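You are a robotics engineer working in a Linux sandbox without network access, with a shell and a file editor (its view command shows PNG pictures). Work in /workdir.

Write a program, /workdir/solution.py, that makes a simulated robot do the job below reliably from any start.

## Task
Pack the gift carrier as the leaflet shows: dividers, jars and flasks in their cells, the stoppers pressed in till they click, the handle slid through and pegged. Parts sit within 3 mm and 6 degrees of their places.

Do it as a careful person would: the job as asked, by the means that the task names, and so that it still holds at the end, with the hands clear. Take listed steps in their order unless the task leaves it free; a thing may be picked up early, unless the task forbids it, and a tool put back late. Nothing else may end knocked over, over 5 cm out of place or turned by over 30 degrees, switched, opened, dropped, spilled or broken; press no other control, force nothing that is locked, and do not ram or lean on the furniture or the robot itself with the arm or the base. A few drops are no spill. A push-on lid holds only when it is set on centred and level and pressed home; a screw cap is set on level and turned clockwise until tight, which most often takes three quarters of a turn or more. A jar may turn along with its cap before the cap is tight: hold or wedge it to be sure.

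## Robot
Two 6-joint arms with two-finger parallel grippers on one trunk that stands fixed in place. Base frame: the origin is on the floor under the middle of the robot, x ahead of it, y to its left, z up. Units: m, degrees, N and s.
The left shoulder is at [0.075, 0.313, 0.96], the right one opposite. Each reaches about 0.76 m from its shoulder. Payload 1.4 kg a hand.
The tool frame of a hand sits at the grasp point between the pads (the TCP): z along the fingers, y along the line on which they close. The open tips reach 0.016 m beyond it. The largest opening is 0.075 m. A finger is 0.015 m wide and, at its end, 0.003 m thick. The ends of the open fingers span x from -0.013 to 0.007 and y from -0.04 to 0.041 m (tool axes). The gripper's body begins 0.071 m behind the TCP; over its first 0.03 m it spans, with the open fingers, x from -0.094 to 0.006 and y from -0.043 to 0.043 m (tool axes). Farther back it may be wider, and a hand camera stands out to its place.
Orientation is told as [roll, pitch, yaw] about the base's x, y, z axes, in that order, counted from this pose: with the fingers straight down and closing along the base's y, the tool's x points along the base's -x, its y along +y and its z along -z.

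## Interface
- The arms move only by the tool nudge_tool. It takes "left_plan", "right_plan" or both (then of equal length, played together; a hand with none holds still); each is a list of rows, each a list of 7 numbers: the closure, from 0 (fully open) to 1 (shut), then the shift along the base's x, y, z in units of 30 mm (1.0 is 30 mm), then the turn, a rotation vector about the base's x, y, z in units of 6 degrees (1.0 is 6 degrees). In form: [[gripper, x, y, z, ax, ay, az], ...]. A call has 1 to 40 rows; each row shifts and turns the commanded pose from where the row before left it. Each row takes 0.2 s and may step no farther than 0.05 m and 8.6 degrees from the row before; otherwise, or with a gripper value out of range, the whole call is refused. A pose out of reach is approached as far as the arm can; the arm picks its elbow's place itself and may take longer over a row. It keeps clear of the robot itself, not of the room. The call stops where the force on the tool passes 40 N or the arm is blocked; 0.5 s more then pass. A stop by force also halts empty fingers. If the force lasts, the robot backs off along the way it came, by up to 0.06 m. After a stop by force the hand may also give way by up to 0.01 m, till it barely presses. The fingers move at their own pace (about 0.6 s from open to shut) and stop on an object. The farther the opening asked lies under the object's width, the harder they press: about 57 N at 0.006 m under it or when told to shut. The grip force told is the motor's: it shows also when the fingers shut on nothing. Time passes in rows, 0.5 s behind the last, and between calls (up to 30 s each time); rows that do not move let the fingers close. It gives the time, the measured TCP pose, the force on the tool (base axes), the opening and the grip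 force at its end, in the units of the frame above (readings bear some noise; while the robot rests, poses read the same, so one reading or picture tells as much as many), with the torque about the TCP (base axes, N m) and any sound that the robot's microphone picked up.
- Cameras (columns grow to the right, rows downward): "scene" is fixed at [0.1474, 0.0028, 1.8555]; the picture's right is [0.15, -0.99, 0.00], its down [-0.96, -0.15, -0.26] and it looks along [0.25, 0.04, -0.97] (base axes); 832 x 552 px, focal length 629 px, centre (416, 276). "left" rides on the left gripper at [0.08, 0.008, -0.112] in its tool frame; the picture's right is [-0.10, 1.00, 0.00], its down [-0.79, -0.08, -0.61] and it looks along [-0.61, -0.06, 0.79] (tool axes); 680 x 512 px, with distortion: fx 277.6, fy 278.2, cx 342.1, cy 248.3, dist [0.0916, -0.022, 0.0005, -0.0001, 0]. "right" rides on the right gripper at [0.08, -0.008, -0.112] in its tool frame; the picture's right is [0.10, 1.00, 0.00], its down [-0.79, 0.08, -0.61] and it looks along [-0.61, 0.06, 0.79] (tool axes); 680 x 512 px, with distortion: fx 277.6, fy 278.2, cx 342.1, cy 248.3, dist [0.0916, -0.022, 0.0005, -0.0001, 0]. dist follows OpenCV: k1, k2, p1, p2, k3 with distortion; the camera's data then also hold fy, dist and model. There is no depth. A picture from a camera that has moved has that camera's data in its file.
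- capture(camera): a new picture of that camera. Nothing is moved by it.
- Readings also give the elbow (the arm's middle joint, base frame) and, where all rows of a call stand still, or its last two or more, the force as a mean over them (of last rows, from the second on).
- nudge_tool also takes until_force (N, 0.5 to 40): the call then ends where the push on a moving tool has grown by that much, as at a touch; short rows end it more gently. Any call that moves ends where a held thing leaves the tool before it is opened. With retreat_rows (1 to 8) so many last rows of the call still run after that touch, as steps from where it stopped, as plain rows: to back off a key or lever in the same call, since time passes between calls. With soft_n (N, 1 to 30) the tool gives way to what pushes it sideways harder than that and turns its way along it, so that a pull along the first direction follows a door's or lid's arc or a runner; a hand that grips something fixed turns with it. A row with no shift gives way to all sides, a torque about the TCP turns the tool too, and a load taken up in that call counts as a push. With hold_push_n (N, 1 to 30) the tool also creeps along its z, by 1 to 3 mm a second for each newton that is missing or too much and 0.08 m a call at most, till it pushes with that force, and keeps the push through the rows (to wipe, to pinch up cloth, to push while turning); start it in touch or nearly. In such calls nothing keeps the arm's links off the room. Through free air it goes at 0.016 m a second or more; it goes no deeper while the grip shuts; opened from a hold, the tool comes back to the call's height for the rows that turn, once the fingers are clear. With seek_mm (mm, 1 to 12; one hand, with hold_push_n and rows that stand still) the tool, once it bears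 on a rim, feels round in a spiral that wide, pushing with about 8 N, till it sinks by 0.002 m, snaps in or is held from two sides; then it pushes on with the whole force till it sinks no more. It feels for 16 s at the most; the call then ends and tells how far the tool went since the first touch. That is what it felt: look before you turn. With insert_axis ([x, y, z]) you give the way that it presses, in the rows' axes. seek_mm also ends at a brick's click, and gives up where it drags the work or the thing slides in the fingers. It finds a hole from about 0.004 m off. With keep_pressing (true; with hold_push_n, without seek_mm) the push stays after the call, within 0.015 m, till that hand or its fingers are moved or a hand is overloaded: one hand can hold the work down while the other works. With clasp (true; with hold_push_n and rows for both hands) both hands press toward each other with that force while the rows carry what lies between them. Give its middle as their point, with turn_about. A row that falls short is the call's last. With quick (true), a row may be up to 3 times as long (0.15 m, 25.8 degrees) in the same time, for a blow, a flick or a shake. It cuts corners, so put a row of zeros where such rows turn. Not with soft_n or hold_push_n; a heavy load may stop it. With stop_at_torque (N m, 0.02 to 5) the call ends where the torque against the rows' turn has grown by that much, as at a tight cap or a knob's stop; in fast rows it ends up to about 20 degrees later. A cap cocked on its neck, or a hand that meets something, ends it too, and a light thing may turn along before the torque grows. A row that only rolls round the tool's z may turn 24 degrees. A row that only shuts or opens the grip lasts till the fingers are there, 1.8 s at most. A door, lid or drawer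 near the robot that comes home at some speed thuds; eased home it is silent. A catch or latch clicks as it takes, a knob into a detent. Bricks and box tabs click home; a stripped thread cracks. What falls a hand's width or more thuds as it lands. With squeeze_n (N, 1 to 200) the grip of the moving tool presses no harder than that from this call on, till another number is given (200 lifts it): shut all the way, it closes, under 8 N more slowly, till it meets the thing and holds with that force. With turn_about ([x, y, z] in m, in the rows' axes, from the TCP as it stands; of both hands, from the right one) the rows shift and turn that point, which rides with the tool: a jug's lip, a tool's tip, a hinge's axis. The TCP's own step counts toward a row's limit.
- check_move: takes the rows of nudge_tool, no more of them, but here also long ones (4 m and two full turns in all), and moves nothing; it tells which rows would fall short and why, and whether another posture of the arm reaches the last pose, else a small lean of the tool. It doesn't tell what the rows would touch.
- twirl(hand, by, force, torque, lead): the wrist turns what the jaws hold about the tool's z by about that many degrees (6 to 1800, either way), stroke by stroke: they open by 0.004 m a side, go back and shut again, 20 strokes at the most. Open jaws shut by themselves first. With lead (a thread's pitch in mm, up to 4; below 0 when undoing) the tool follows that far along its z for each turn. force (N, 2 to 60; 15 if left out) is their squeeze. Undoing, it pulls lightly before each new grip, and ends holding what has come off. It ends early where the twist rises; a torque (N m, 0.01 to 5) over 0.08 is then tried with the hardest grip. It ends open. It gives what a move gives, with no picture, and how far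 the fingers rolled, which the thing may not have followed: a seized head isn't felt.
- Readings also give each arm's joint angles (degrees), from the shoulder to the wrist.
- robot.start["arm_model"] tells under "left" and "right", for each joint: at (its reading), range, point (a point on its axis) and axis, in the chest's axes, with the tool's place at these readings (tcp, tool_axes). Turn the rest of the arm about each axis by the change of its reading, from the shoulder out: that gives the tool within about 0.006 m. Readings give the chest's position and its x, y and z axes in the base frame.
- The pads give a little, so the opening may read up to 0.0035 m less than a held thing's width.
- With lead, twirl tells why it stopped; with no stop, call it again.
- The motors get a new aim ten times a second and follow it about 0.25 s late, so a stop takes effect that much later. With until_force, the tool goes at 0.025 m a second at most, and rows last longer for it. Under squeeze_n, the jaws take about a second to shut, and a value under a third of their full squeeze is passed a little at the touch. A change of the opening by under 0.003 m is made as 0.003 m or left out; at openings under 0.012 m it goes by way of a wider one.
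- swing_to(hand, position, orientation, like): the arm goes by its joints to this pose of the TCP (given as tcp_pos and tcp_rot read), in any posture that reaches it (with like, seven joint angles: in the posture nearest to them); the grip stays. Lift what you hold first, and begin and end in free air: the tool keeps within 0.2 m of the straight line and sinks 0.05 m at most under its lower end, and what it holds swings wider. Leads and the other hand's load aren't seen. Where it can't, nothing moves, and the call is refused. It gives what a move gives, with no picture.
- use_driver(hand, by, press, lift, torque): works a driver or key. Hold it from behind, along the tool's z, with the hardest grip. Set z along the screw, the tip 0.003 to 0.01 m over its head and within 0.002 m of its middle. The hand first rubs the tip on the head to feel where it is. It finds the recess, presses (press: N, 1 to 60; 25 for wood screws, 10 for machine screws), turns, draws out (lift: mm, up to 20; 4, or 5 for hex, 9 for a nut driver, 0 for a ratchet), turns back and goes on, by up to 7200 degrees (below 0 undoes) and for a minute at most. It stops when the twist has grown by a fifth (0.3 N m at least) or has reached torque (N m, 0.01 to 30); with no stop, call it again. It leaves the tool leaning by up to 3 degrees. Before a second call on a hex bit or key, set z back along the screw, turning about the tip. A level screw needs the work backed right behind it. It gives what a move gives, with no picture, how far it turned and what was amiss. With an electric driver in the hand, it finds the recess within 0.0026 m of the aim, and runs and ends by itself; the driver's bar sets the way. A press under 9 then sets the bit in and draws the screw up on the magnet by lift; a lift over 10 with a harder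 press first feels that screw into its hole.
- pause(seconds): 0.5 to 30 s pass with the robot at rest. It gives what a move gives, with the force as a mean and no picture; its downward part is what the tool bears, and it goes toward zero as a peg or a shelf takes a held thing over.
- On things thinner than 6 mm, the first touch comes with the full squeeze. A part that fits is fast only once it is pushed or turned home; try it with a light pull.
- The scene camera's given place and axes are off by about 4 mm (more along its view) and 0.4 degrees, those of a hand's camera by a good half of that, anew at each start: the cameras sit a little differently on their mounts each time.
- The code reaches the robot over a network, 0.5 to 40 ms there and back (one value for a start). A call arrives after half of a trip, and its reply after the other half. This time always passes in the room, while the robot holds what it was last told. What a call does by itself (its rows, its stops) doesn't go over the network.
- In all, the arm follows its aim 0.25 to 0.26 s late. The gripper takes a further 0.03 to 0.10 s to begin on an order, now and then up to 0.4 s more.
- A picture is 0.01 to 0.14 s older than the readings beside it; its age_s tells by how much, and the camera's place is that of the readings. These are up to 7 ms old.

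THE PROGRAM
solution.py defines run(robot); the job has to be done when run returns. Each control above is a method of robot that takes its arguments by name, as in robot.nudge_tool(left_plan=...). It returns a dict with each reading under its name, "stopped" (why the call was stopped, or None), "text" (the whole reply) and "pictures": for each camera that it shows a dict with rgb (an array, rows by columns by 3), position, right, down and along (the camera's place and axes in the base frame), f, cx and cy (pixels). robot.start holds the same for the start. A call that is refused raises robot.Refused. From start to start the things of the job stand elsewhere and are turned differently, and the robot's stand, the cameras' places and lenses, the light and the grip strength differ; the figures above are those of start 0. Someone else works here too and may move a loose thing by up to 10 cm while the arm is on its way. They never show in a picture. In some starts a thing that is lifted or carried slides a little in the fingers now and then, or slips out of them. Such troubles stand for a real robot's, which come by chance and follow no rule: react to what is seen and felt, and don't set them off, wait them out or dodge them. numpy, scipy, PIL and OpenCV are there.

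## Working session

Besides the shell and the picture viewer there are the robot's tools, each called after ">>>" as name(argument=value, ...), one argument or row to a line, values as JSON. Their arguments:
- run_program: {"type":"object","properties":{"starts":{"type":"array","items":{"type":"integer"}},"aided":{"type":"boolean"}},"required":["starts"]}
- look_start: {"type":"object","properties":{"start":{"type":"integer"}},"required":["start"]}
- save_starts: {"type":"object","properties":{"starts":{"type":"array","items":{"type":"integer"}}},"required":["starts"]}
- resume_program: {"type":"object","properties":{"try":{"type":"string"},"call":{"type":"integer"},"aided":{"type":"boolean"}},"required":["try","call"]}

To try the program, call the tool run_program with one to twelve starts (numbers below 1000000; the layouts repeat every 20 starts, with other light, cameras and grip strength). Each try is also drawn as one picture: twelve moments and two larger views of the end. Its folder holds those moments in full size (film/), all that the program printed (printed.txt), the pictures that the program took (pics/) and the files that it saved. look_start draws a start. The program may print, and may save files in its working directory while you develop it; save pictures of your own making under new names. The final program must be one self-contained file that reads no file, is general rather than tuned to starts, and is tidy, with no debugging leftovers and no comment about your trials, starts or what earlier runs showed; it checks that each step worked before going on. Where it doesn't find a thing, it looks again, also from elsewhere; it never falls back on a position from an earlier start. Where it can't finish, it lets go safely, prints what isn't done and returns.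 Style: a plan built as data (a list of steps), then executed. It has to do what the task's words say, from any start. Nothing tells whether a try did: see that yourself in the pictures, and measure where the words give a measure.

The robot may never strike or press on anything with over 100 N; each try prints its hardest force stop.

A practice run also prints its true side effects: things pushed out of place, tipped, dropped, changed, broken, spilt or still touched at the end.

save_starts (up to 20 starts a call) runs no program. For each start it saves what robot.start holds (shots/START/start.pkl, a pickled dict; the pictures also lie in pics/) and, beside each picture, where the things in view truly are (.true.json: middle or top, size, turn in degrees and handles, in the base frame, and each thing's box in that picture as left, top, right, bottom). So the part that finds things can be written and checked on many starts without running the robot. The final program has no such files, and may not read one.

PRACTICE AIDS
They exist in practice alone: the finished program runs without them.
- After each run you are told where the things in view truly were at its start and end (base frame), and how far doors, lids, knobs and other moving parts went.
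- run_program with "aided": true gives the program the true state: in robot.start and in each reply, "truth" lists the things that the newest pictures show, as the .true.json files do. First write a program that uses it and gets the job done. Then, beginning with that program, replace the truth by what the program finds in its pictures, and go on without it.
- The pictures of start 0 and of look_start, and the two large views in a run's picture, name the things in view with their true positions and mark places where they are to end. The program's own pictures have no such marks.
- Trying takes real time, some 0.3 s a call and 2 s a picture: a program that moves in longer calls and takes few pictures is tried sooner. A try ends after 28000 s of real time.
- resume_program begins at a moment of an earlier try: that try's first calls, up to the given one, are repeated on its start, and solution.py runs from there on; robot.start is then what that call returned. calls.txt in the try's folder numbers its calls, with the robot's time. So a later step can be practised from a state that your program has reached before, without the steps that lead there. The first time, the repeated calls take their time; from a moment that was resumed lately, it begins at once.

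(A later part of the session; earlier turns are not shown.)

>>> run_program(
  starts=[91,92,93,94,95,96,97,98],
  aided=true,
)

```text
start 91: the program ran to its end; ended at 1100 s after 814 calls; force stops 0; side effects: none; picture: runs/045_start91/film.png
truly, at the start (base frame, m): gift carrier middle [0.432, -0.081, 0.846], turned -100.0 degrees; long card divider middle [0.558, -0.368, 0.798], turned -92.0 degrees; carrier handle middle [0.408, -0.363, 0.787], turned -92.0 degrees; small ajvar jar middle [0.414, 0.127, 0.818], turned -93.0 degrees; brandy flask middle [0.523, 0.297, 0.827], turned -93.0 degrees; small plum butter jar middle [0.44, 0.344, 0.818], turned -27.0 degrees; brandy flask middle [0.511, 0.193, 0.827], turned 62.0 degrees; small apricot jar middle [0.419, 0.214, 0.818], turned -93.0 degrees; brandy flask middle [0.499, 0.091, 0.827], turned 52.0 degrees; short card divider middle [0.508, -0.367, 0.798], turned -92.0 degrees; handle peg middle [0.331, -0.452, 0.777], turned -55.0 degrees; short card divider middle [0.46, -0.365, 0.798], turned -92.0 degrees; handle peg middle [0.369, -0.49, 0.777], turned -15.0 degrees; flask stopper middle [0.306, 0.314, 0.783], turned -101.0 degrees; flask stopper middle [0.334, 0.219, 0.784], turned -93.0 degrees; flask stopper middle [0.329, 0.131, 0.784], turned -93.0 degrees
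truly, at the end (base frame, m): gift carrier middle [0.372, -0.059, 0.846], turned -91.0 degrees; long card divider middle [0.372, -0.059, 0.794], turned -90.0 degrees; carrier handle middle [0.372, -0.059, 0.909], turned -90.0 degrees; small ajvar jar middle [0.34, 0.005, 0.814], turned 176.0 degrees; brandy flask middle [0.406, 0.006, 0.823], turned -148.0 degrees; small plum butter jar middle [0.339, -0.059, 0.814], turned -71.0 degrees; brandy flask middle [0.405, -0.061, 0.823], turned 31.0 degrees; small apricot jar middle [0.339, -0.124, 0.814], turned -136.0 degrees; brandy flask middle [0.404, -0.124, 0.823], turned -27.0 degrees; short card divider middle [0.371, -0.091, 0.794], turned -1.0 degrees; handle peg middle [0.373, 0.057, 0.914], turned -151.0 degrees; short card divider middle [0.372, -0.027, 0.794], turned -1.0 degrees; handle peg middle [0.371, -0.174, 0.914], turned 175.0 degrees; flask stopper middle [0.404, -0.124, 0.883], turned -132.0 degrees; flask stopper middle [0.406, 0.006, 0.883], turned 175.0 degrees; flask stopper middle [0.405, -0.061, 0.883], turned -67.0 degrees
5@331 refit mine 1.2 1.1 -0.4 | true 1.3 -0.6 -0.0 tilt 0
3@409 refit mine 2.2 0.1 -0.4 | true 2.3 0.7 -0.0 tilt 0
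true 0.5 0.8 0.9 0.5 1.6 0.9 0.4 1.7 0.9 1.4 0.8 0.6 0.2 0.4 1.1
undone [] calls 814 real 1023

start 92: the program ran to its end; ended at 1413 s after 1016 calls; force stops 0; side effects: none; picture: runs/045_start92/film.png
truly, at the start (base frame, m): gift carrier middle [0.432, 0.008, 0.846], turned -101.0 degrees; long card divider middle [0.543, -0.265, 0.798], turned -90.0 degrees; carrier handle middle [0.393, -0.265, 0.787], turned -90.0 degrees; small ajvar jar middle [0.401, 0.248, 0.818], turned -88.0 degrees; brandy flask middle [0.509, 0.43, 0.827], turned 147.0 degrees; small plum butter jar middle [0.409, 0.441, 0.818], turned -108.0 degrees; brandy flask middle [0.514, 0.328, 0.827], turned -86.0 degrees; small apricot jar middle [0.414, 0.322, 0.818], turned -86.0 degrees; brandy flask middle [0.501, 0.206, 0.827], turned -61.0 degrees; short card divider middle [0.493, -0.265, 0.798], turned -90.0 degrees; handle peg middle [0.35, -0.397, 0.777], turned -11.0 degrees; short card divider middle [0.445, -0.265, 0.798], turned -90.0 degrees; handle peg middle [0.309, -0.382, 0.777], turned -58.0 degrees; flask stopper middle [0.294, 0.121, 0.773], turned -115.0 degrees; flask stopper middle [0.329, 0.317, 0.784], turned -86.0 degrees; flask stopper middle [0.334, 0.229, 0.784], turned -86.0 degrees
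truly, at the end (base frame, m): gift carrier middle [0.403, 0.008, 0.846], turned -91.0 degrees; long card divider middle [0.403, 0.008, 0.794], turned -91.0 degrees; carrier handle middle [0.403, 0.01, 0.909], turned -91.0 degrees; small ajvar jar middle [0.372, 0.073, 0.814], turned 168.0 degrees; brandy flask middle [0.436, 0.008, 0.823], turned 93.0 degrees; small plum butter jar middle [0.37, 0.009, 0.814], turned -162.0 degrees; brandy flask middle [0.436, 0.073, 0.823], turned -129.0 degrees; small apricot jar middle [0.369, -0.055, 0.814], turned -152.0 degrees; brandy flask middle [0.436, -0.057, 0.823], turned -151.0 degrees; short card divider middle [0.403, -0.024, 0.794], turned 179.0 degrees; handle peg middle [0.404, 0.126, 0.914], turned 134.0 degrees; short card divider middle [0.404, 0.041, 0.794], turned 179.0 degrees; handle peg middle [0.401, -0.106, 0.914], turned 168.0 degrees; flask stopper middle [0.436, 0.073, 0.883], turned -144.0 degrees; flask stopper middle [0.436, -0.057, 0.883], turned 128.0 degrees; flask stopper middle [0.436, 0.008, 0.883], turned -56.0 degrees
8@483 the stopper is not where it was best_fit<locate<put_down<fetch
5@585 refit mine 2.9 -0.2 -0.4 | true 2.3 -0.6 -0.0 tilt 0
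10@697 refit mine -1.7 -0.8 -0.1 | true -2.5 -0.5 0.5 tilt 0
11@773 refit mine -1.5 -1.0 0.8 | true -0.5 0.6 0.5 tilt 0
12@880 refit mine -1.5 -0.3 -0.8 | true -2.0 -0.0 -1.0 tilt 0
13@916 the right arm was stopped on its way: out of reach travel<travel<travel<pick<take<fetch
true 0.5 1.0 0.8 1.2 0.7 0.5 1.2 0.6 0.4 1.0 1.0 2.0 2.0 2.0 2.2
undone [] calls 1016 real 1302

start 93: the program crashed; ended at 1154 s after 826 calls; force stops 0; side effects: gc handle is still touched; picture: runs/045_start93/film.png
truly, at the start (base frame, m): gift carrier middle [0.431, 0.123, 0.846], turned -85.0 degrees; long card divider middle [0.549, -0.153, 0.798], turned -85.0 degrees; carrier handle middle [0.399, -0.165, 0.787], turned -85.0 degrees; small ajvar jar middle [0.395, 0.312, 0.818], turned 99.0 degrees; brandy flask middle [0.517, 0.538, 0.827], turned -143.0 degrees; small plum butter jar middle [0.418, 0.508, 0.818], turned -90.0 degrees; brandy flask middle [0.518, 0.42, 0.827], turned -90.0 degrees; small apricot jar middle [0.418, 0.42, 0.818], turned -90.0 degrees; brandy flask middle [0.518, 0.332, 0.827], turned -90.0 degrees; short card divider middle [0.499, -0.157, 0.798], turned -85.0 degrees; handle peg middle [0.337, -0.135, 0.792], turned -85.0 degrees; short card divider middle [0.451, -0.161, 0.798], turned -85.0 degrees; handle peg middle [0.449, -0.281, 0.777], turned -86.0 degrees; flask stopper middle [0.274, 0.542, 0.771], turned -163.0 degrees; flask stopper middle [0.341, 0.552, 0.783], turned -156.0 degrees; flask stopper middle [0.308, 0.384, 0.784], turned 50.0 degrees
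truly, at the end (base frame, m): gift carrier middle [0.373, 0.111, 0.846], turned -90.0 degrees; carrier handle middle [0.373, 0.112, 0.91], turned -90.0 degrees; small ajvar jar middle [0.341, 0.176, 0.814], turned -15.0 degrees; brandy flask middle [0.405, 0.111, 0.823], turned 164.0 degrees; small plum butter jar middle [0.342, 0.111, 0.814], turned -144.0 degrees; brandy flask middle [0.407, 0.175, 0.823], turned -156.0 degrees; small apricot jar middle [0.341, 0.046, 0.814], turned -167.0 degrees; brandy flask middle [0.407, 0.046, 0.823], turned -51.0 degrees; short card divider middle [0.374, 0.079, 0.794], turned -180.0 degrees; handle peg middle [0.374, 0.227, 0.915], turned -41.0 degrees; short card divider middle [0.373, 0.143, 0.794], turned 0.0 degrees; handle peg middle [0.373, -0.004, 0.915], turned -161.0 degrees; flask stopper middle [0.407, 0.175, 0.883], turned -34.0 degrees; flask stopper middle [0.405, 0.111, 0.883], turned 125.0 degrees; flask stopper middle [0.407, 0.046, 0.883], turned 67.0 degrees; divider board middle [0.442, -0.162, 0.778], turned -85.0 degrees
3@613 refit mine 2.0 -0.1 -0.3 | true 1.9 0.5 -0.0 tilt 0
12@792 refit mine -1.7 0.2 -0.6 | true -2.0 1.0 -1.0 tilt 0
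12@808 the right camera cannot get a view vantage<watch<watch
12@811 the handle cannot be set down as it lies in the hand hover<__init__
12@814 the handle cannot be set down as it lies in the hand hover<__init__
12@817 the handle cannot be set down as it lies in the hand hover<__init__
12@820 the handle cannot be set down as it lies in the hand hover<__init__
12@823 the handle cannot be set down as it lies in the hand hover<__init__
Traceback (most recent call last):
  File "/workdir/harness.py", line 152, in run
    flush(); pickle.dump(LOG,open('log.pkl','wb')); print('\n'.join(notes)); print('undone',[k for k,s in enumerate(PACKING) if not s.done(rig)],'calls',r.n,'real %.0f'%(time.time()-t0))
                                                                                                                                    ~~~~~~^^^^^
  File "/workdir/sol.py", line 2311, in done
    place = self.place(rig.table)
  File "/workdir/sol.py", line 2293, in place
    return self.host(table).twin_near(self.on.place(table)) @ inverse(self.on.seat) @ self.seat
           ^^^^^^^^^^^^^^^^^^^^^^^^^^
AttributeError: 'NoneType' object has no attribute 'twin_near'

start 94: the program ran to its end; ended at 1583 s after 1111 calls; force stops 0; side effects: none; picture: runs/045_start94/film.png
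truly, at the start (base frame, m): gift carrier middle [0.523, -0.01, 0.846], turned -90.0 degrees; long card divider middle [0.599, -0.288, 0.798], turned -91.0 degrees; carrier handle middle [0.458, -0.407, 0.783], turned -98.0 degrees; small ajvar jar middle [0.472, 0.183, 0.818], turned -91.0 degrees; brandy flask middle [0.564, 0.38, 0.827], turned -175.0 degrees; small plum butter jar middle [0.472, 0.388, 0.818], turned -113.0 degrees; brandy flask middle [0.554, 0.282, 0.827], turned -61.0 degrees; small apricot jar middle [0.475, 0.271, 0.818], turned -91.0 degrees; brandy flask middle [0.572, 0.181, 0.827], turned -91.0 degrees; short card divider middle [0.549, -0.287, 0.798], turned -91.0 degrees; handle peg middle [0.414, -0.265, 0.777], turned -179.0 degrees; short card divider middle [0.501, -0.285, 0.798], turned -91.0 degrees; handle peg middle [0.41, -0.391, 0.777], turned -127.0 degrees; flask stopper middle [0.376, 0.395, 0.784], turned -81.0 degrees; flask stopper middle [0.366, 0.313, 0.784], turned -67.0 degrees; flask stopper middle [0.363, 0.169, 0.784], turned 48.0 degrees
truly, at the end (base frame, m): gift carrier middle [0.411, -0.009, 0.846], turned -90.0 degrees; long card divider middle [0.412, -0.009, 0.794], turned -90.0 degrees; carrier handle middle [0.412, -0.009, 0.909], turned 90.0 degrees; small ajvar jar middle [0.378, 0.055, 0.814], turned 166.0 degrees; brandy flask middle [0.444, -0.009, 0.823], turned 156.0 degrees; small plum butter jar middle [0.378, -0.008, 0.814], turned -156.0 degrees; brandy flask middle [0.444, -0.074, 0.823], turned -164.0 degrees; small apricot jar middle [0.379, -0.074, 0.814], turned -147.0 degrees; brandy flask middle [0.444, 0.055, 0.823], turned 21.0 degrees; short card divider middle [0.411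, -0.042, 0.794], turned 180.0 degrees; handle peg middle [0.412, -0.124, 0.914], turned 61.0 degrees; short card divider middle [0.411, 0.024, 0.794], turned 180.0 degrees; handle peg middle [0.412, 0.107, 0.914], turned -142.0 degrees; flask stopper middle [0.444, 0.055, 0.883], turned 165.0 degrees; flask stopper middle [0.444, -0.009, 0.883], turned -123.0 degrees; flask stopper middle [0.444, -0.074, 0.883], turned -6.0 degrees
4@332 the left arm was stopped on its way: row 5 (left hand): the travel<hover<__init__
5@486 refit mine -2.4 0.4 -0.2 | true -2.1 0.5 -0.0 tilt 0
10@748 refit mine -2.5 -1.2 0.4 | true -3.1 -0.5 0.5 tilt 0
12@938 refit mine -1.7 0.2 -0.7 | true -2.0 0.0 -1.0 tilt 0
14@981 the fingers missed the peg pick<take<fetch
true 1.1 0.8 0.8 1.1 0.6 0.6 1.1 0.6 0.7 1.7 1.1 1.2 1.0 0.2 2.3
undone [] calls 1111 real 1403

start 95: the program ran to its end; ended at 1288 s after 907 calls; force stops 0; side effects: none; picture: runs/045_start95/film.png
truly, at the start (base frame, m): gift carrier middle [0.475, 0.054, 0.846], turned -89.0 degrees; long card divider middle [0.553, -0.244, 0.798], turned -84.0 degrees; carrier handle middle [0.404, -0.26, 0.787], turned -84.0 degrees; small ajvar jar middle [0.418, 0.232, 0.818], turned -90.0 degrees; brandy flask middle [0.509, 0.537, 0.787], turned 180.0 degrees; small plum butter jar middle [0.37, 0.529, 0.788], turned 2.0 degrees; brandy flask middle [0.518, 0.32, 0.827], turned -90.0 degrees; small apricot jar middle [0.418, 0.32, 0.818], turned -90.0 degrees; brandy flask middle [0.518, 0.232, 0.827], turned -90.0 degrees; short card divider middle [0.503, -0.249, 0.798], turned -84.0 degrees; handle peg middle [0.348, -0.375, 0.777], turned -132.0 degrees; short card divider middle [0.455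, -0.254, 0.798], turned -84.0 degrees; handle peg middle [0.367, -0.234, 0.777], turned -3.0 degrees; flask stopper middle [0.307, 0.465, 0.774], turned -8.0 degrees; flask stopper middle [0.288, 0.389, 0.774], turned -146.0 degrees; flask stopper middle [0.29, 0.281, 0.774], turned -171.0 degrees
truly, at the end (base frame, m): gift carrier middle [0.378, 0.02, 0.846], turned -89.0 degrees; long card divider middle [0.378, 0.02, 0.794], turned -89.0 degrees; carrier handle middle [0.378, 0.02, 0.909], turned -88.0 degrees; small ajvar jar middle [0.344, 0.084, 0.814], turned 169.0 degrees; brandy flask middle [0.409, 0.086, 0.823], turned -132.0 degrees; small plum butter jar middle [0.346, 0.019, 0.814], turned -132.0 degrees; brandy flask middle [0.411, 0.019, 0.823], turned -131.0 degrees; small apricot jar middle [0.347, -0.046, 0.814], turned -155.0 degrees; brandy flask middle [0.412, -0.046, 0.823], turned -178.0 degrees; short card divider middle [0.379, -0.013, 0.794], turned -179.0 degrees; handle peg middle [0.374, 0.136, 0.914], turned -158.0 degrees; short card divider middle [0.377, 0.052, 0.794], turned 1.0 degrees; handle peg middle [0.381, -0.097, 0.914], turned 171.0 degrees; flask stopper middle [0.409, 0.086, 0.883], turned -73.0 degrees; flask stopper middle [0.412, -0.046, 0.883], turned 77.0 degrees; flask stopper middle [0.411, 0.019, 0.883], turned 173.0 degrees
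5@336 the flask has swung in the hand check
11@635 the apricot jar has swung in the hand check
10@677 refit mine -3.3 0.6 -0.2 | true -3.7 0.6 0.5 tilt 0
11.5@711 the flask is not where it was best_fit<locate
true 0.5 0.7 0.7 1.8 1.8 0.3 1.9 1.9 0.3 0.5 0.7 0.5 0.2 1.0 1.1
undone [] calls 907 real 1149

start 96: the program ran to its end; ended at 1091 s after 798 calls; force stops 0; side effects: none; picture: runs/045_start96/film.png
truly, at the start (base frame, m): gift carrier middle [0.437, 0.033, 0.846], turned -102.0 degrees; long card divider middle [0.547, -0.256, 0.798], turned -94.0 degrees; carrier handle middle [0.397, -0.246, 0.787], turned -94.0 degrees; small ajvar jar middle [0.418, 0.282, 0.818], turned -90.0 degrees; brandy flask middle [0.518, 0.458, 0.827], turned -90.0 degrees; small plum butter jar middle [0.437, 0.49, 0.818], turned -55.0 degrees; brandy flask middle [0.518, 0.37, 0.827], turned -90.0 degrees; small apricot jar middle [0.399, 0.379, 0.818], turned -177.0 degrees; brandy flask middle [0.518, 0.282, 0.827], turned -90.0 degrees; short card divider middle [0.497, -0.253, 0.798], turned -94.0 degrees; handle peg middle [0.358, -0.338, 0.777], turned -35.0 degrees; short card divider middle [0.449, -0.25, 0.798], turned -94.0 degrees; handle peg middle [0.419, -0.331, 0.777], turned -2.0 degrees; flask stopper middle [0.299, 0.451, 0.783], turned 55.0 degrees; flask stopper middle [0.333, 0.37, 0.784], turned -90.0 degrees; flask stopper middle [0.333, 0.282, 0.784], turned -90.0 degrees
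truly, at the end (base frame, m): gift carrier middle [0.376, 0.034, 0.846], turned -90.0 degrees; long card divider middle [0.376, 0.034, 0.794], turned -90.0 degrees; carrier handle middle [0.375, 0.034, 0.909], turned -90.0 degrees; small ajvar jar middle [0.343, 0.099, 0.814], turned 157.0 degrees; brandy flask middle [0.408, -0.032, 0.823], turned 132.0 degrees; small plum butter jar middle [0.345, 0.034, 0.814], turned -108.0 degrees; brandy flask middle [0.408, 0.099, 0.823], turned -143.0 degrees; small apricot jar middle [0.343, -0.031, 0.814], turned 117.0 degrees; brandy flask middle [0.409, 0.034, 0.823], turned -131.0 degrees; short card divider middle [0.376, 0.002, 0.794], turned -180.0 degrees; handle peg middle [0.375, 0.15, 0.914], turned -171.0 degrees; short card divider middle [0.376, 0.067, 0.794], turned -180.0 degrees; handle peg middle [0.376, -0.082, 0.914], turned 143.0 degrees; flask stopper middle [0.408, -0.032, 0.883], turned -82.0 degrees; flask stopper middle [0.409, 0.034, 0.883], turned 4.0 degrees; flask stopper middle [0.408, 0.099, 0.883], turned 175.0 degrees
truly, parts that move: nutcracker lever turns from 0 (shut) to 100 (open) degrees: 100 at the start, 100 to 100 on the way, 100 at the end
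10@571 refit mine -2.0 0.5 0.2 | true -1.1 0.5 0.5 tilt 0
true 0.5 0.7 0.7 1.1 0.5 0.4 1.2 0.5 0.4 0.7 1.6 0.8 1.0 0.9 0.2
undone [] calls 798 real 1037

start 97: the program ran to its end; ended at 1297 s after 971 calls; force stops 0; side effects: none; picture: runs/045_start97/film.png
truly, at the start (base frame, m): gift carrier middle [0.469, 0.138, 0.846], turned -95.0 degrees; long card divider middle [0.599, -0.143, 0.798], turned -87.0 degrees; carrier handle middle [0.45, -0.151, 0.787], turned -87.0 degrees; small ajvar jar middle [0.468, 0.332, 0.818], turned -90.0 degrees; brandy flask middle [0.598, 0.55, 0.827], turned 123.0 degrees; small plum butter jar middle [0.444, 0.625, 0.788], turned 4.0 degrees; brandy flask middle [0.564, 0.398, 0.827], turned 90.0 degrees; small apricot jar middle [0.468, 0.42, 0.818], turned -90.0 degrees; brandy flask middle [0.567, 0.314, 0.827], turned 12.0 degrees; short card divider middle [0.549, -0.146, 0.798], turned -87.0 degrees; handle peg middle [0.401, -0.279, 0.777], turned 21.0 degrees; short card divider middle [0.502, -0.148, 0.798], turned -87.0 degrees; handle peg middle [0.509, -0.251, 0.777], turned 148.0 degrees; flask stopper middle [0.34, 0.501, 0.773], turned -37.0 degrees; flask stopper middle [0.523, 0.482, 0.783], turned -167.0 degrees; flask stopper middle [0.338, 0.353, 0.774], turned 8.0 degrees
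truly, at the end (base frame, m): gift carrier middle [0.405, 0.124, 0.846], turned -91.0 degrees; long card divider middle [0.406, 0.125, 0.794], turned -91.0 degrees; carrier handle middle [0.405, 0.126, 0.909], turned -90.0 degrees; small ajvar jar middle [0.373, 0.189, 0.814], turned 156.0 degrees; brandy flask middle [0.439, 0.19, 0.823], turned 142.0 degrees; small plum butter jar middle [0.373, 0.124, 0.814], turned -68.0 degrees; brandy flask middle [0.437, 0.058, 0.823], turned -24.0 degrees; small apricot jar middle [0.373, 0.061, 0.814], turned -155.0 degrees; brandy flask middle [0.438, 0.124, 0.823], turned -6.0 degrees; short card divider middle [0.405, 0.092, 0.794], turned 179.0 degrees; handle peg middle [0.406, 0.242, 0.914], turned 164.0 degrees; short card divider middle [0.406, 0.157, 0.794], turned -1.0 degrees; handle peg middle [0.405, 0.011, 0.914], turned 142.0 degrees; flask stopper middle [0.438, 0.124, 0.883], turned -80.0 degrees; flask stopper middle [0.439, 0.19, 0.883], turned 140.0 degrees; flask stopper middle [0.437, 0.058, 0.883], turned -92.0 degrees
3@257 refit mine 1.8 -1.5 0.1 | true 1.4 -1.3 -0.0 tilt 0
3@285 refit mine -1.7 1.9 0.6 | true -2.7 2.6 -0.0 tilt 0
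10@645 refit mine -1.7 -0.7 0.3 | true -1.5 -0.5 0.5 tilt 0
11@753 refit mine -1.4 -1.2 0.2 | true -1.5 -0.4 0.5 tilt 0
11@785 refit mine -3.0 -3.0 0.0 | true -3.5 -2.4 0.5 tilt 0
true 1.5 1.0 0.8 0.6 0.6 1.7 0.7 0.6 1.6 0.5 0.7 2.2 2.0 2.0 3.2
undone [] calls 971 real 1161

start 98: the program ran to its end; ended at 1136 s after 849 calls; force stops 0; side effects: none; picture: runs/045_start98/film.png
truly, at the start (base frame, m): gift carrier middle [0.434, 0.046, 0.846], turned -88.0 degrees; long card divider middle [0.543, -0.221, 0.798], turned -91.0 degrees; carrier handle middle [0.393, -0.217, 0.787], turned -91.0 degrees; small ajvar jar middle [0.442, 0.289, 0.818], turned -73.0 degrees; brandy flask middle [0.525, 0.49, 0.827], turned -96.0 degrees; small plum butter jar middle [0.405, 0.483, 0.818], turned 160.0 degrees; brandy flask middle [0.524, 0.364, 0.827], turned -93.0 degrees; small apricot jar middle [0.424, 0.369, 0.818], turned -93.0 degrees; brandy flask middle [0.52, 0.276, 0.827], turned -93.0 degrees; short card divider middle [0.493, -0.22, 0.798], turned -91.0 degrees; handle peg middle [0.312, -0.283, 0.792], turned -154.0 degrees; short card divider middle [0.445, -0.219, 0.798], turned -91.0 degrees; handle peg middle [0.452, -0.334, 0.777], turned -51.0 degrees; flask stopper middle [0.341, 0.248, 0.783], turned -176.0 degrees; flask stopper middle [0.339, 0.373, 0.784], turned -93.0 degrees; flask stopper middle [0.337, 0.507, 0.783], turned 43.0 degrees
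truly, at the end (base frame, m): gift carrier middle [0.376, 0.059, 0.846], turned -89.0 degrees; long card divider middle [0.376, 0.059, 0.794], turned -89.0 degrees; carrier handle middle [0.376, 0.059, 0.909], turned -90.0 degrees; small ajvar jar middle [0.342, 0.122, 0.814], turned 173.0 degrees; brandy flask middle [0.408, 0.059, 0.823], turned -149.0 degrees; small plum butter jar middle [0.345, 0.058, 0.814], turned 107.0 degrees; brandy flask middle [0.408, 0.124, 0.823], turned -146.0 degrees; small apricot jar middle [0.345, -0.006, 0.814], turned -158.0 degrees; brandy flask middle [0.409, -0.007, 0.823], turned 154.0 degrees; short card divider middle [0.377, 0.027, 0.794], turned -179.0 degrees; handle peg middle [0.375, 0.175, 0.914], turned -113.0 degrees; short card divider middle [0.376, 0.092, 0.794], turned -179.0 degrees; handle peg middle [0.376, -0.057, 0.914], turned -175.0 degrees; flask stopper middle [0.408, 0.124, 0.883], turned -132.0 degrees; flask stopper middle [0.408, 0.059, 0.883], turned 176.0 degrees; flask stopper middle [0.409, -0.007, 0.883], turned -106.0 degrees
10@578 refit mine -1.6 0.6 0.4 | true -1.6 1.5 0.5 tilt 0
12@741 refit mine -1.9 -0.2 -0.8 | true -2.0 0.0 -1.0 tilt 0
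true 0.5 0.8 1.0 1.3 0.6 0.3 1.4 0.6 0.4 1.8 1.7 1.0 0.2 0.3 1.3
undone [] calls 849 real 1084
```

```bash
cd /workdir; for d in runs/04[45]_*; do echo -n "${d:9}: "; grep -E "done 12|done 13|done 14|fit handle" $d/dev.txt | awk '/done 12/{p=1} p' | sed -E 's/^ *[0-9]+ +//; s/fit handle ([a-z]+) [0-9.]+ n[0-9]+ d \S+ (\S+).*err \S+ (\S+).*/\1 d\2 e\3;/; s/(NOT )?done ([0-9]+).*mine (\S+) .*true (\S+) .*/[\2 m\3 t\4]/' | tr '\n' ' ' | cut -c1-330; echo; done; awk '/STEP 12 the/{p=1} /STEP 13/{p=0} p' runs/045_start97/dev.txt | cut -c1-250
```

```text
start83: [12 m0.5 t1.0] rl d0.2 e0.6; rl d0.0 e-0.3; [13 m-0.1 t-0.1] rl d-0.4 e-0.7; rl d1.4 e-0.3; [14 m-0.9 t-0.9] 

start84: [12 m0.6 t1.0] NOT done 13 t 1085 real 1126  rl d0.2 e0.5; rl d0.2 e0.8; [13 m-0.1 t-0.1] NOT done 14 t 1260 real 1262  lr d-0.3 e0.5; lr d0.2 e-0.3; [14 m1.2 t0.0] 

start85: 
start86: [12 m-0.2 t-0.1] rl d-0.0 e0.3; rl d-0.0 e0.3; rl d-0.1 e0.2; [13 m-0.5 t-0.1] rl d-0.0 e0.1; rl d-0.0 e0.1; [14 m-0.5 t-0.9] 

start87: [12 m-0.2 t0.0] rl d-0.1 e0.3; rl d0.1 e0.4; rl d0.0 e0.4; rl d-0.1 e0.3; rl d-0.3 e0.0; [13 m-0.1 t-0.0] rl d0.3 e0.2; rl d0.5 e0.7; [14 m-1.3 t-1.0] 

start88: [12 m-0.3 t0.0] rl d0.1 e0.3; rl d0.4 e0.7; rl d0.2 e-0.1; [13 m-1.5 t-1.0] rl d-0.1 e-0.2; rl d-0.1 e-0.3; [14 m-1.3 t-1.0] 

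start89: [12 m0.2 t-0.0] rl d-0.3 e-0.6; rl d0.0 e-0.5; rl d-0.7 e-0.2; [13 m0.2 t1.0] rl d-0.4 e-0.6; rl d-0.2 e-0.8; rl d-0.2 e-1.0; [14 m1.8 t1.0] ll d1.1 e0.1; lrs d-0.7 e0.2; lrs d0.0 e-0.0; lrs d0.5 e0.3; [12 m-0.3 t-0.0] 

start90: [12 m-0.6 t0.0] NOT done 13 t 1101 real 1246  rl d-0.3 e0.2; rl d-0.1 e0.1; [13 m-0.6 t-1.0] rl d-0.0 e0.1; rl d0.0 e0.1; [14 m-0.3 t-1.0] 

start91: [12 m-0.5 t-0.0] rl d-0.2 e0.2; rl d-0.4 e0.8; [13 m0.2 t0.0] rl d-0.6 e0.2; rl d0.2 e-0.6; [14 m-0.3 t-1.0] 

start92: [12 m-1.5 t-2.0] ll d-1.2 e-1.6; lrs d-1.4 e-0.5; lrs d-0.0 e-0.5; lrs d-1.9 e-0.5; [12 m0.6 t0.0] NOT done 13 t 1267 real 1187  lr d0.3 e-0.2; lr d0.4 e0.1; [13 m-0.2 t0.0] rl d-0.5 e-0.4; rl d1.8 e-0.6; [14 m-1.3 t-2.0] 

start93: [12 m-0.6 t0.0] lr d-0.1 e0.5; lr d0.1 e0.6; [13 m-0.2 t0.0] rl d-0.3 e0.4; rl d1.3 e-0.3; [14 m-2.3 t-2.0] ll d-0.5 e-0.8; NOT done 12 t 1128 real 1064  NOT done 12 t 1133 real 1072  NOT done 12 t 1138 real 1080  NOT done 12 t 1144 real 1089  NOT done 12 t 1149 real 1097  NOT done 12 t 1154 real 1107  

start94: [12 m-0.3 t-1.0] rl d0.1 e-0.6; rl d1.3 e-0.2; [13 m-1.9 t-2.0] rr d-0.0 e-0.3; rls d-1.7 e-0.2; rls d0.2 e0.3; rls d0.2 e-0.2; [12 m0.2 t0.0] NOT done 14 t 1389 real 1269  rl d-0.1 e-0.3; rl d0.1 e-0.3; rl d-0.1 e-0.3; rl d0.4 e0.0; [14 m-0.3 t-1.0] 

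start95: [12 m-0.1 t0.0] rl d0.0 e-0.0; rl d0.2 e0.2; rl d-0.4 e-0.2; [13 m-0.3 t-0.1] rl d0.1 e-0.1; rl d-0.3 e-0.3; [14 m0.9 t1.0] 

start96: [12 m-0.2 t0.0] rl d-0.2 e-0.1; rl d-0.6 e-0.7; [13 m-0.3 t0.0] rl d-0.1 e-0.8; rl d-0.2 e-1.0; [14 m0.4 t0.0] 

start97: [12 m-0.7 t-1.0] rl d0.1 e-0.2; rl d0.7 e-0.4; [13 m-1.8 t-2.0] rl d-0.3 e-0.6; rl d0.3 e-0.4; [14 m-2.0 t-3.0] 

start98: [12 m-1.9 t-2.0] ll d-1.4 e-1.8; lrs d1.3 e0.0; lrs d0.1 e0.1; lrs d1.5 e-0.3; [12 m0.1 t0.0] rl d-0.1 e-0.4; rl d0.1 e-0.2; rl d-0.6 e0.2; [13 m0.3 t0.0] rl d-0.4 e-0.2; rl d0.4 e-0.8; [14 m0.8 t-0.0] 

 826 STEP 12 the handle at 0 mm fro
 826  pick handle right at 448.1 -151.8 787.1 up 1.00 grip -123.0 0.0 15.3 lean -42 tilt 42 cost 1.5 play 7.5
 830    fit handle rr 0.79 n367 d 1.2 -0.3 0.1 0.1 -0.0 1.7 err -0.3 -0.9 -0.1 tilt 0/0
 837    creep r 1.6/3 0.7/2 0.9/2 0.5/0 0.8/0 1.3/-1 0.9/-0 lead 0.8 1.6 -1.5 F -6.1 0.6 1.8
 838    opening 13.3 52.9
 845    fit carrier rls 0.70 n867 d -0.5 -0.3 0.1 -0.0 -0.0 -0.3 
 845    fit handle rls 0.81 n340 d 0.9 2.1 -1.0 -0.3 -0.8 -0.3 err 2.6 -0.7 -0.2 tilt 2/1
 849    creep r 6.7/2 1.0/3 1.9/0 1.4/1 lead 1.1 2.5 2.5 F 3.8 -2.3 -0.8
 852    fit carrier rls 0.72 n907 d 0.0 0.0 0.1 -0.0 -0.0 -0.0 
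 852    fit handle rls 0.83 n340 d -0.1 -0.6 0.2 0.0 -0.3 -0.0 err 1.8 -0.8 -0.2 tilt 0/1
 870    creep r 1.4g0 0.6g-0 0.4g0 0.8g0 0.4g-0 0.3g-0 0.4g0 0.7g0 0.3g1 0.3g0 0.5g0 0.4g-0 0.4g1 0.3g-0 0.5g-1 0.6g-0 0.5g0 0.6g1 lead 1.6 4.2 0.7 F -5.2 -3.7 -0.9
 874    fit carrier rls 0.77 n715 d -0.5 1.8 0.1 0.0 0.0 -0.1 
 874    fit handle rls 0.84 n298 d -0.2 1.5 -0.4 -0.0 0.5 -0.0 err 1.2 -0.6 -0.1 tilt 1/1
 878    creep r 0.3g0 0.4g-0 0.5g-1 0.8g0 lead 1.7 3.8 0.7 F -4.4 -3.8 -3.4
 881    fit carrier rls 0.74 n718 d -0.1 0.0 0.1 0.0 0.0 0.0 
 881    fit handle rls 0.84 n282 d 0.3 0.0 -0.1 -0.1 0.3 -0.2 err 1.1 -0.3 0.0 tilt 0/0
 889    creep r 0.4g-0 0.5g0 0.6g1 0.8g-0 0.7g1 0.8g1 0.9g-1 0.6g-1 lead 1.6 4.4 0.9 F -5.2 -4.1 -0.7
 892    fit carrier rls 0.73 n605 d -0.3 0.1 0.1 0.0 0.0 0.0 
 892    fit handle rls 0.84 n280 d -0.5 0.3 0.0 -0.0 0.1 0.3 err 0.5 -0.3 0.1 tilt 0/0
 900    fit carrier rls 0.74 n773 d 1.5 -1.0 -0.1 0.0 0.0 0.1 
 900    fit handle rls 0.81 n420 d 1.5 -0.3 -1.0 0.0 0.2 0.4 err 0.1 -0.4 0.1 tilt 0/0
 901 done 12 t 1198 real 1086 mine -0.7 -0.0 -0.9 | true -1.0 -0.0 -1.0 tilt 0
```

```bash
cd /workdir && awk '/STEP 13 the/{p=1} p' runs/045_start97/dev.txt | cut -c1-250;  awk '/STEP 14 the/{p=1} p' runs/045_start93/dev.txt | cut -c1-250 | head -24; awk '/STEP 12 the/{p=1} /STEP 13/{p=0} p' runs/045_start98/dev.txt | cut -c1-250 | tail -24
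```

```text
 901 STEP 13 the peg at -116 mm fro
 901  pick peg right at 400.4 -280.2 776.2 up 0.04 grip -10.5 0.0 40.2 lean -56 tilt 34 cost 1.6 play 7.5
 905    fit peg rr 0.74 n184 d 4.7 1.3 -0.5 2.2 0.8 -0.1 err 1.2 -0.4 -2.1 tilt 90/91
 912    creep r 3.0/3 0.8/1 0.7/1 0.7/1 0.3/-0 0.3/-1 0.7/0 lead 2.1 1.0 -1.6 F -0.3 -0.4 1.9
 913    opening 12.3 52.9
 919    fit carrier rl 0.62 n299 d -1.4 0.3 1.0 -0.1 -0.1 0.5 
 919    fit handle rl 0.69 n116 d -1.0 0.1 0.1 0.2 -0.1 -0.2 err -1.0 -0.2 0.2 tilt 0/0
 919    fit peg rl 0.70 n110 d -0.6 -0.8 -1.9 0.6 -0.4 -0.0 err -1.9 0.4 -2.9 tilt 1/1
 928    creep r 2.8/-3 0.8/3 0.4/1 0.3/1 0.5g-0 0.4g-1 0.4g-2 0.5g-2 1.8g-1 lead 2.4 -0.2 1.4 F 0.2 0.8 -1.2
 932    fit carrier rl 0.71 n311 d 1.5 -0.5 -1.0 -0.1 0.0 -0.4 
 932    fit handle rl 0.75 n144 d 0.8 0.7 -0.4 -0.1 0.1 -0.1 err -0.1 -0.4 -0.2 tilt 0/0
 932    fit peg rl 0.79 n100 d 3.6 0.6 -2.2 -0.6 -1.3 -0.0 err -0.8 -0.1 -0.6 tilt 1/0
 933 done 13 t 1244 real 1120 mine -1.8 -0.1 -1.4 | true -2.0 -1.1 -1.0 tilt 0
 933 STEP 14 the peg at 116 mm from
 933  pick peg right at 508.4 -251.2 776.3 up 0.02 grip -12.9 0.0 34.4 lean -84 tilt 5 cost 1.0 play 7.5
 937    fit peg rr 0.75 n194 d -1.0 1.2 1.2 0.1 -0.1 -0.1 err -0.7 -2.3 -0.2 tilt 89/90
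 944    creep r 3.4/-2 0.9/3 0.3/1 0.1/2 0.1/1 0.6/-0 0.4/-1 lead 1.5 -0.9 -2.0 F 0.3 0.5 2.0
 945    opening 12.6 53.5
 951    fit carrier rl 0.73 n279 d -1.2 -0.2 0.2 0.0 -0.0 -0.3 
 951    fit handle rl 0.79 n153 d -0.2 -0.3 0.5 -0.1 -0.1 0.4 err -0.3 -0.6 0.3 tilt 0/0
 951    fit peg rl 0.80 n92 d -0.5 -1.0 0.7 -2.5 0.7 0.0 err 0.6 0.0 -0.1 tilt 3/2
 962    creep r 1.9/-1 1.9/-0 0.1/-0 0.1/-0 0.5g1 0.2g0 0.6g0 0.4g-1 0.2g1 0.2g-1 0.8g1 lead -0.6 1.1 0.6 F -1.1 0.4 2.6
 966    fit carrier rl 0.73 n337 d 0.7 -0.0 -0.0 0.0 0.0 0.5 
 966    fit handle rl 0.77 n156 d -0.1 0.3 0.0 0.0 -0.0 0.0 err -0.4 -0.4 0.3 tilt 0/0
 966    fit peg rl 0.81 n110 d 1.6 0.8 -0.6 -0.5 -0.7 0.0 err 0.7 -0.8 -0.1 tilt 1/0
 967 done 14 t 1292 real 1158 mine -2.0 0.5 -1.3 | true -3.0 2.0 -1.0 tilt 0
 757 STEP 14 the peg at 116 mm from
 758  pick peg right at 445.1 -282.2 776.6 up 0.02 grip 9.1 0.0 41.8 lean 42 tilt 47 cost 1.7 play 7.5
 762    fit peg rr 0.65 n133 d -0.1 0.6 1.5 0.0 0.5 2.9 err -5.2 0.4 0.9 tilt 88/90 BAD
 769    creep r 2.3/1 0.7/0 1.1/-0 1.1/-0 0.6/0 0.7/-0 0.9/-0 lead 1.5 0.2 1.5 F -2.6 -0.2 2.4
 770    opening 12.6 58.3
 776    fit carrier rl 0.80 n497 d -0.1 1.2 0.1 -0.0 0.0 0.2 
 776    fit handle rl 0.85 n141 d 0.1 -0.3 0.2 0.2 -0.1 0.3 err -0.5 0.4 0.4 tilt 0/0
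 776    fit peg rl 0.89 n72 d 0.2 1.6 -2.1 0.0 -0.3 0.0 err -0.5 0.2 0.8 tilt 1/3
 787    creep r 4.4/-2 1.9/-1 2.1/-0 0.4/1 0.1g-0 0.6g0 0.5g0 1.3g1 1.1g1 1.0g-0 1.1g1 lead -0.9 1.5 -0.8 F 1.0 -0.6 2.8
 791    fit carrier rl 0.64 n643 d 1.9 -0.5 -0.1 -0.0 0.0 -0.3 
 791    fit handle rl 0.79 n172 d -0.3 1.3 0.1 -0.0 -0.1 -0.1 err -0.8 -0.3 0.4 tilt 0/0
 791    fit peg rl 0.79 n121 d 0.3 1.4 -0.5 -0.2 -0.8 -0.0 err -1.5 0.3 -0.4 tilt 1/0
 792 done 14 t 1104 real 1044 mine -2.3 -0.4 -1.4 | true -2.0 1.0 -1.0 tilt 0
 792 STEP 12 the handle at 0 mm fro
 793  pick handle left at 373.2 112.5 909.6 up 1.00 grip 38.4 0.0 16.9 lean -15 tilt 15 cost 0.3 play 7.5
 797    fit handle ll 0.80 n230 d -2.0 -0.5 -0.9 0.1 0.0 -0.1 err -2.7 -0.8 -0.5 tilt 0/0
 804    creep l 1.6/-2 0.9/2 0.5/2 0.9/1 1.0/1 0.3/0 0.6/-0 lead 1.4 -0.2 -2.0 F 0.1 -0.3 1.6
 805    opening 13.0 58.2
 808 TROUBLE NoWay the right camera cannot get a view vantage<watch<watch
Trying again: the right camera cannot get a view
 811 NOT done 12 t 1128 real 1064 
 811 STEP 12 the handle at 0 mm fro
 811 TROUBLE NoWay the handle cannot be set down as it lies in the hand hover<__init__
Trying again: the handle cannot be set down as it lies in the hand
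 713    fit carrier rls 0.63 n666 d 0.0 0.6 -0.0 0.0 -0.0 -0.2 
 713    fit handle rls 0.79 n302 d -0.7 1.0 1.2 -0.1 0.6 0.4 err 0.6 -0.5 -0.1 tilt 1/2
 717    creep r 0.8g0 0.9g-0 1.2g-1 0.9g-1 lead 2.4 2.5 0.9 F 2.0 -0.4 0.0
 720    fit carrier rls 0.65 n579 d -0.1 -0.2 0.0 -0.0 -0.0 -0.0 
 720    fit handle rls 0.78 n329 d -0.2 0.1 0.3 -0.1 0.5 0.1 err 0.1 -0.8 -0.4 tilt 1/1
 728    creep r 0.8g-2 0.7g-1 0.6g1 0.3g1 0.3g1 0.3g-1 0.4g1 0.6g2 lead 2.5 3.1 1.0 F -4.6 -2.7 -1.4
 731    fit carrier rls 0.62 n535 d -0.3 -0.1 0.0 -0.0 0.0 -0.2 
 731    fit handle rls 0.78 n312 d 0.2 -0.0 -0.3 -0.1 0.4 -0.2 err 0.4 -0.0 0.0 tilt 0/0
 740    fit carrier rls 0.74 n557 d 0.7 -0.2 0.0 -0.0 -0.0 0.5 
 740    fit handle rls 0.81 n323 d 0.5 1.7 -0.8 -0.1 -0.2 0.5 err -0.1 -0.3 0.2 tilt 0/0
 741 NOT done 12 t 992 real 974 mine -1.9 -0.2 -0.8 | true -2.0 0.0 -1.0 tilt 0
 741 STEP 12 the handle at 0 mm fro
 742  pick handle left at 373.2 68.4 909.7 up 1.00 grip -41.6 0.0 16.9 lean -15 tilt 15 cost 0.3 play 7.5
 746    fit handle ll 0.62 n337 d -0.9 -1.4 -1.8 -0.0 0.1 -0.1 err -0.9 -1.8 -1.6 tilt 0/0
 753    creep l 0.6/1 1.2/1 1.6/1 1.1/1 1.2/1 0.6/0 0.5/-0 lead -0.4 -0.5 -2.1 F 0.0 0.6 2.1
 754    opening 13.1 51.2
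 761    fit carrier lrs 0.73 n585 d -0.2 -0.7 0.1 0.0 -0.0 -0.2 
 761    fit handle lrs 0.68 n184 d 0.5 1.3 2.1 0.1 -0.2 0.1 err 0.2 0.0 0.1 tilt 0/0
 762    creep l 0.8g-0 lead 0.1 0.1 0.1 F 2.3 0.7 -0.2
 765    fit carrier lrs 0.72 n583 d -0.1 -0.4 0.1 0.0 -0.0 -0.1 
 765    fit handle lrs 0.66 n183 d -0.0 0.1 0.0 0.1 -0.1 -0.0 err 0.2 0.1 0.1 tilt 0/0
 770    fit carrier lrs 0.69 n720 d 0.9 1.6 -0.1 -0.0 -0.0 0.0 
 770    fit handle lrs 0.67 n373 d 0.7 1.5 -0.3 -0.5 -0.1 -0.2 err -0.1 -0.3 0.8 tilt 0/0
 771 done 12 t 1027 real 1003 mine 0.1 -0.2 -0.2 | true 0.0 0.0 -1.0 tilt 0
```

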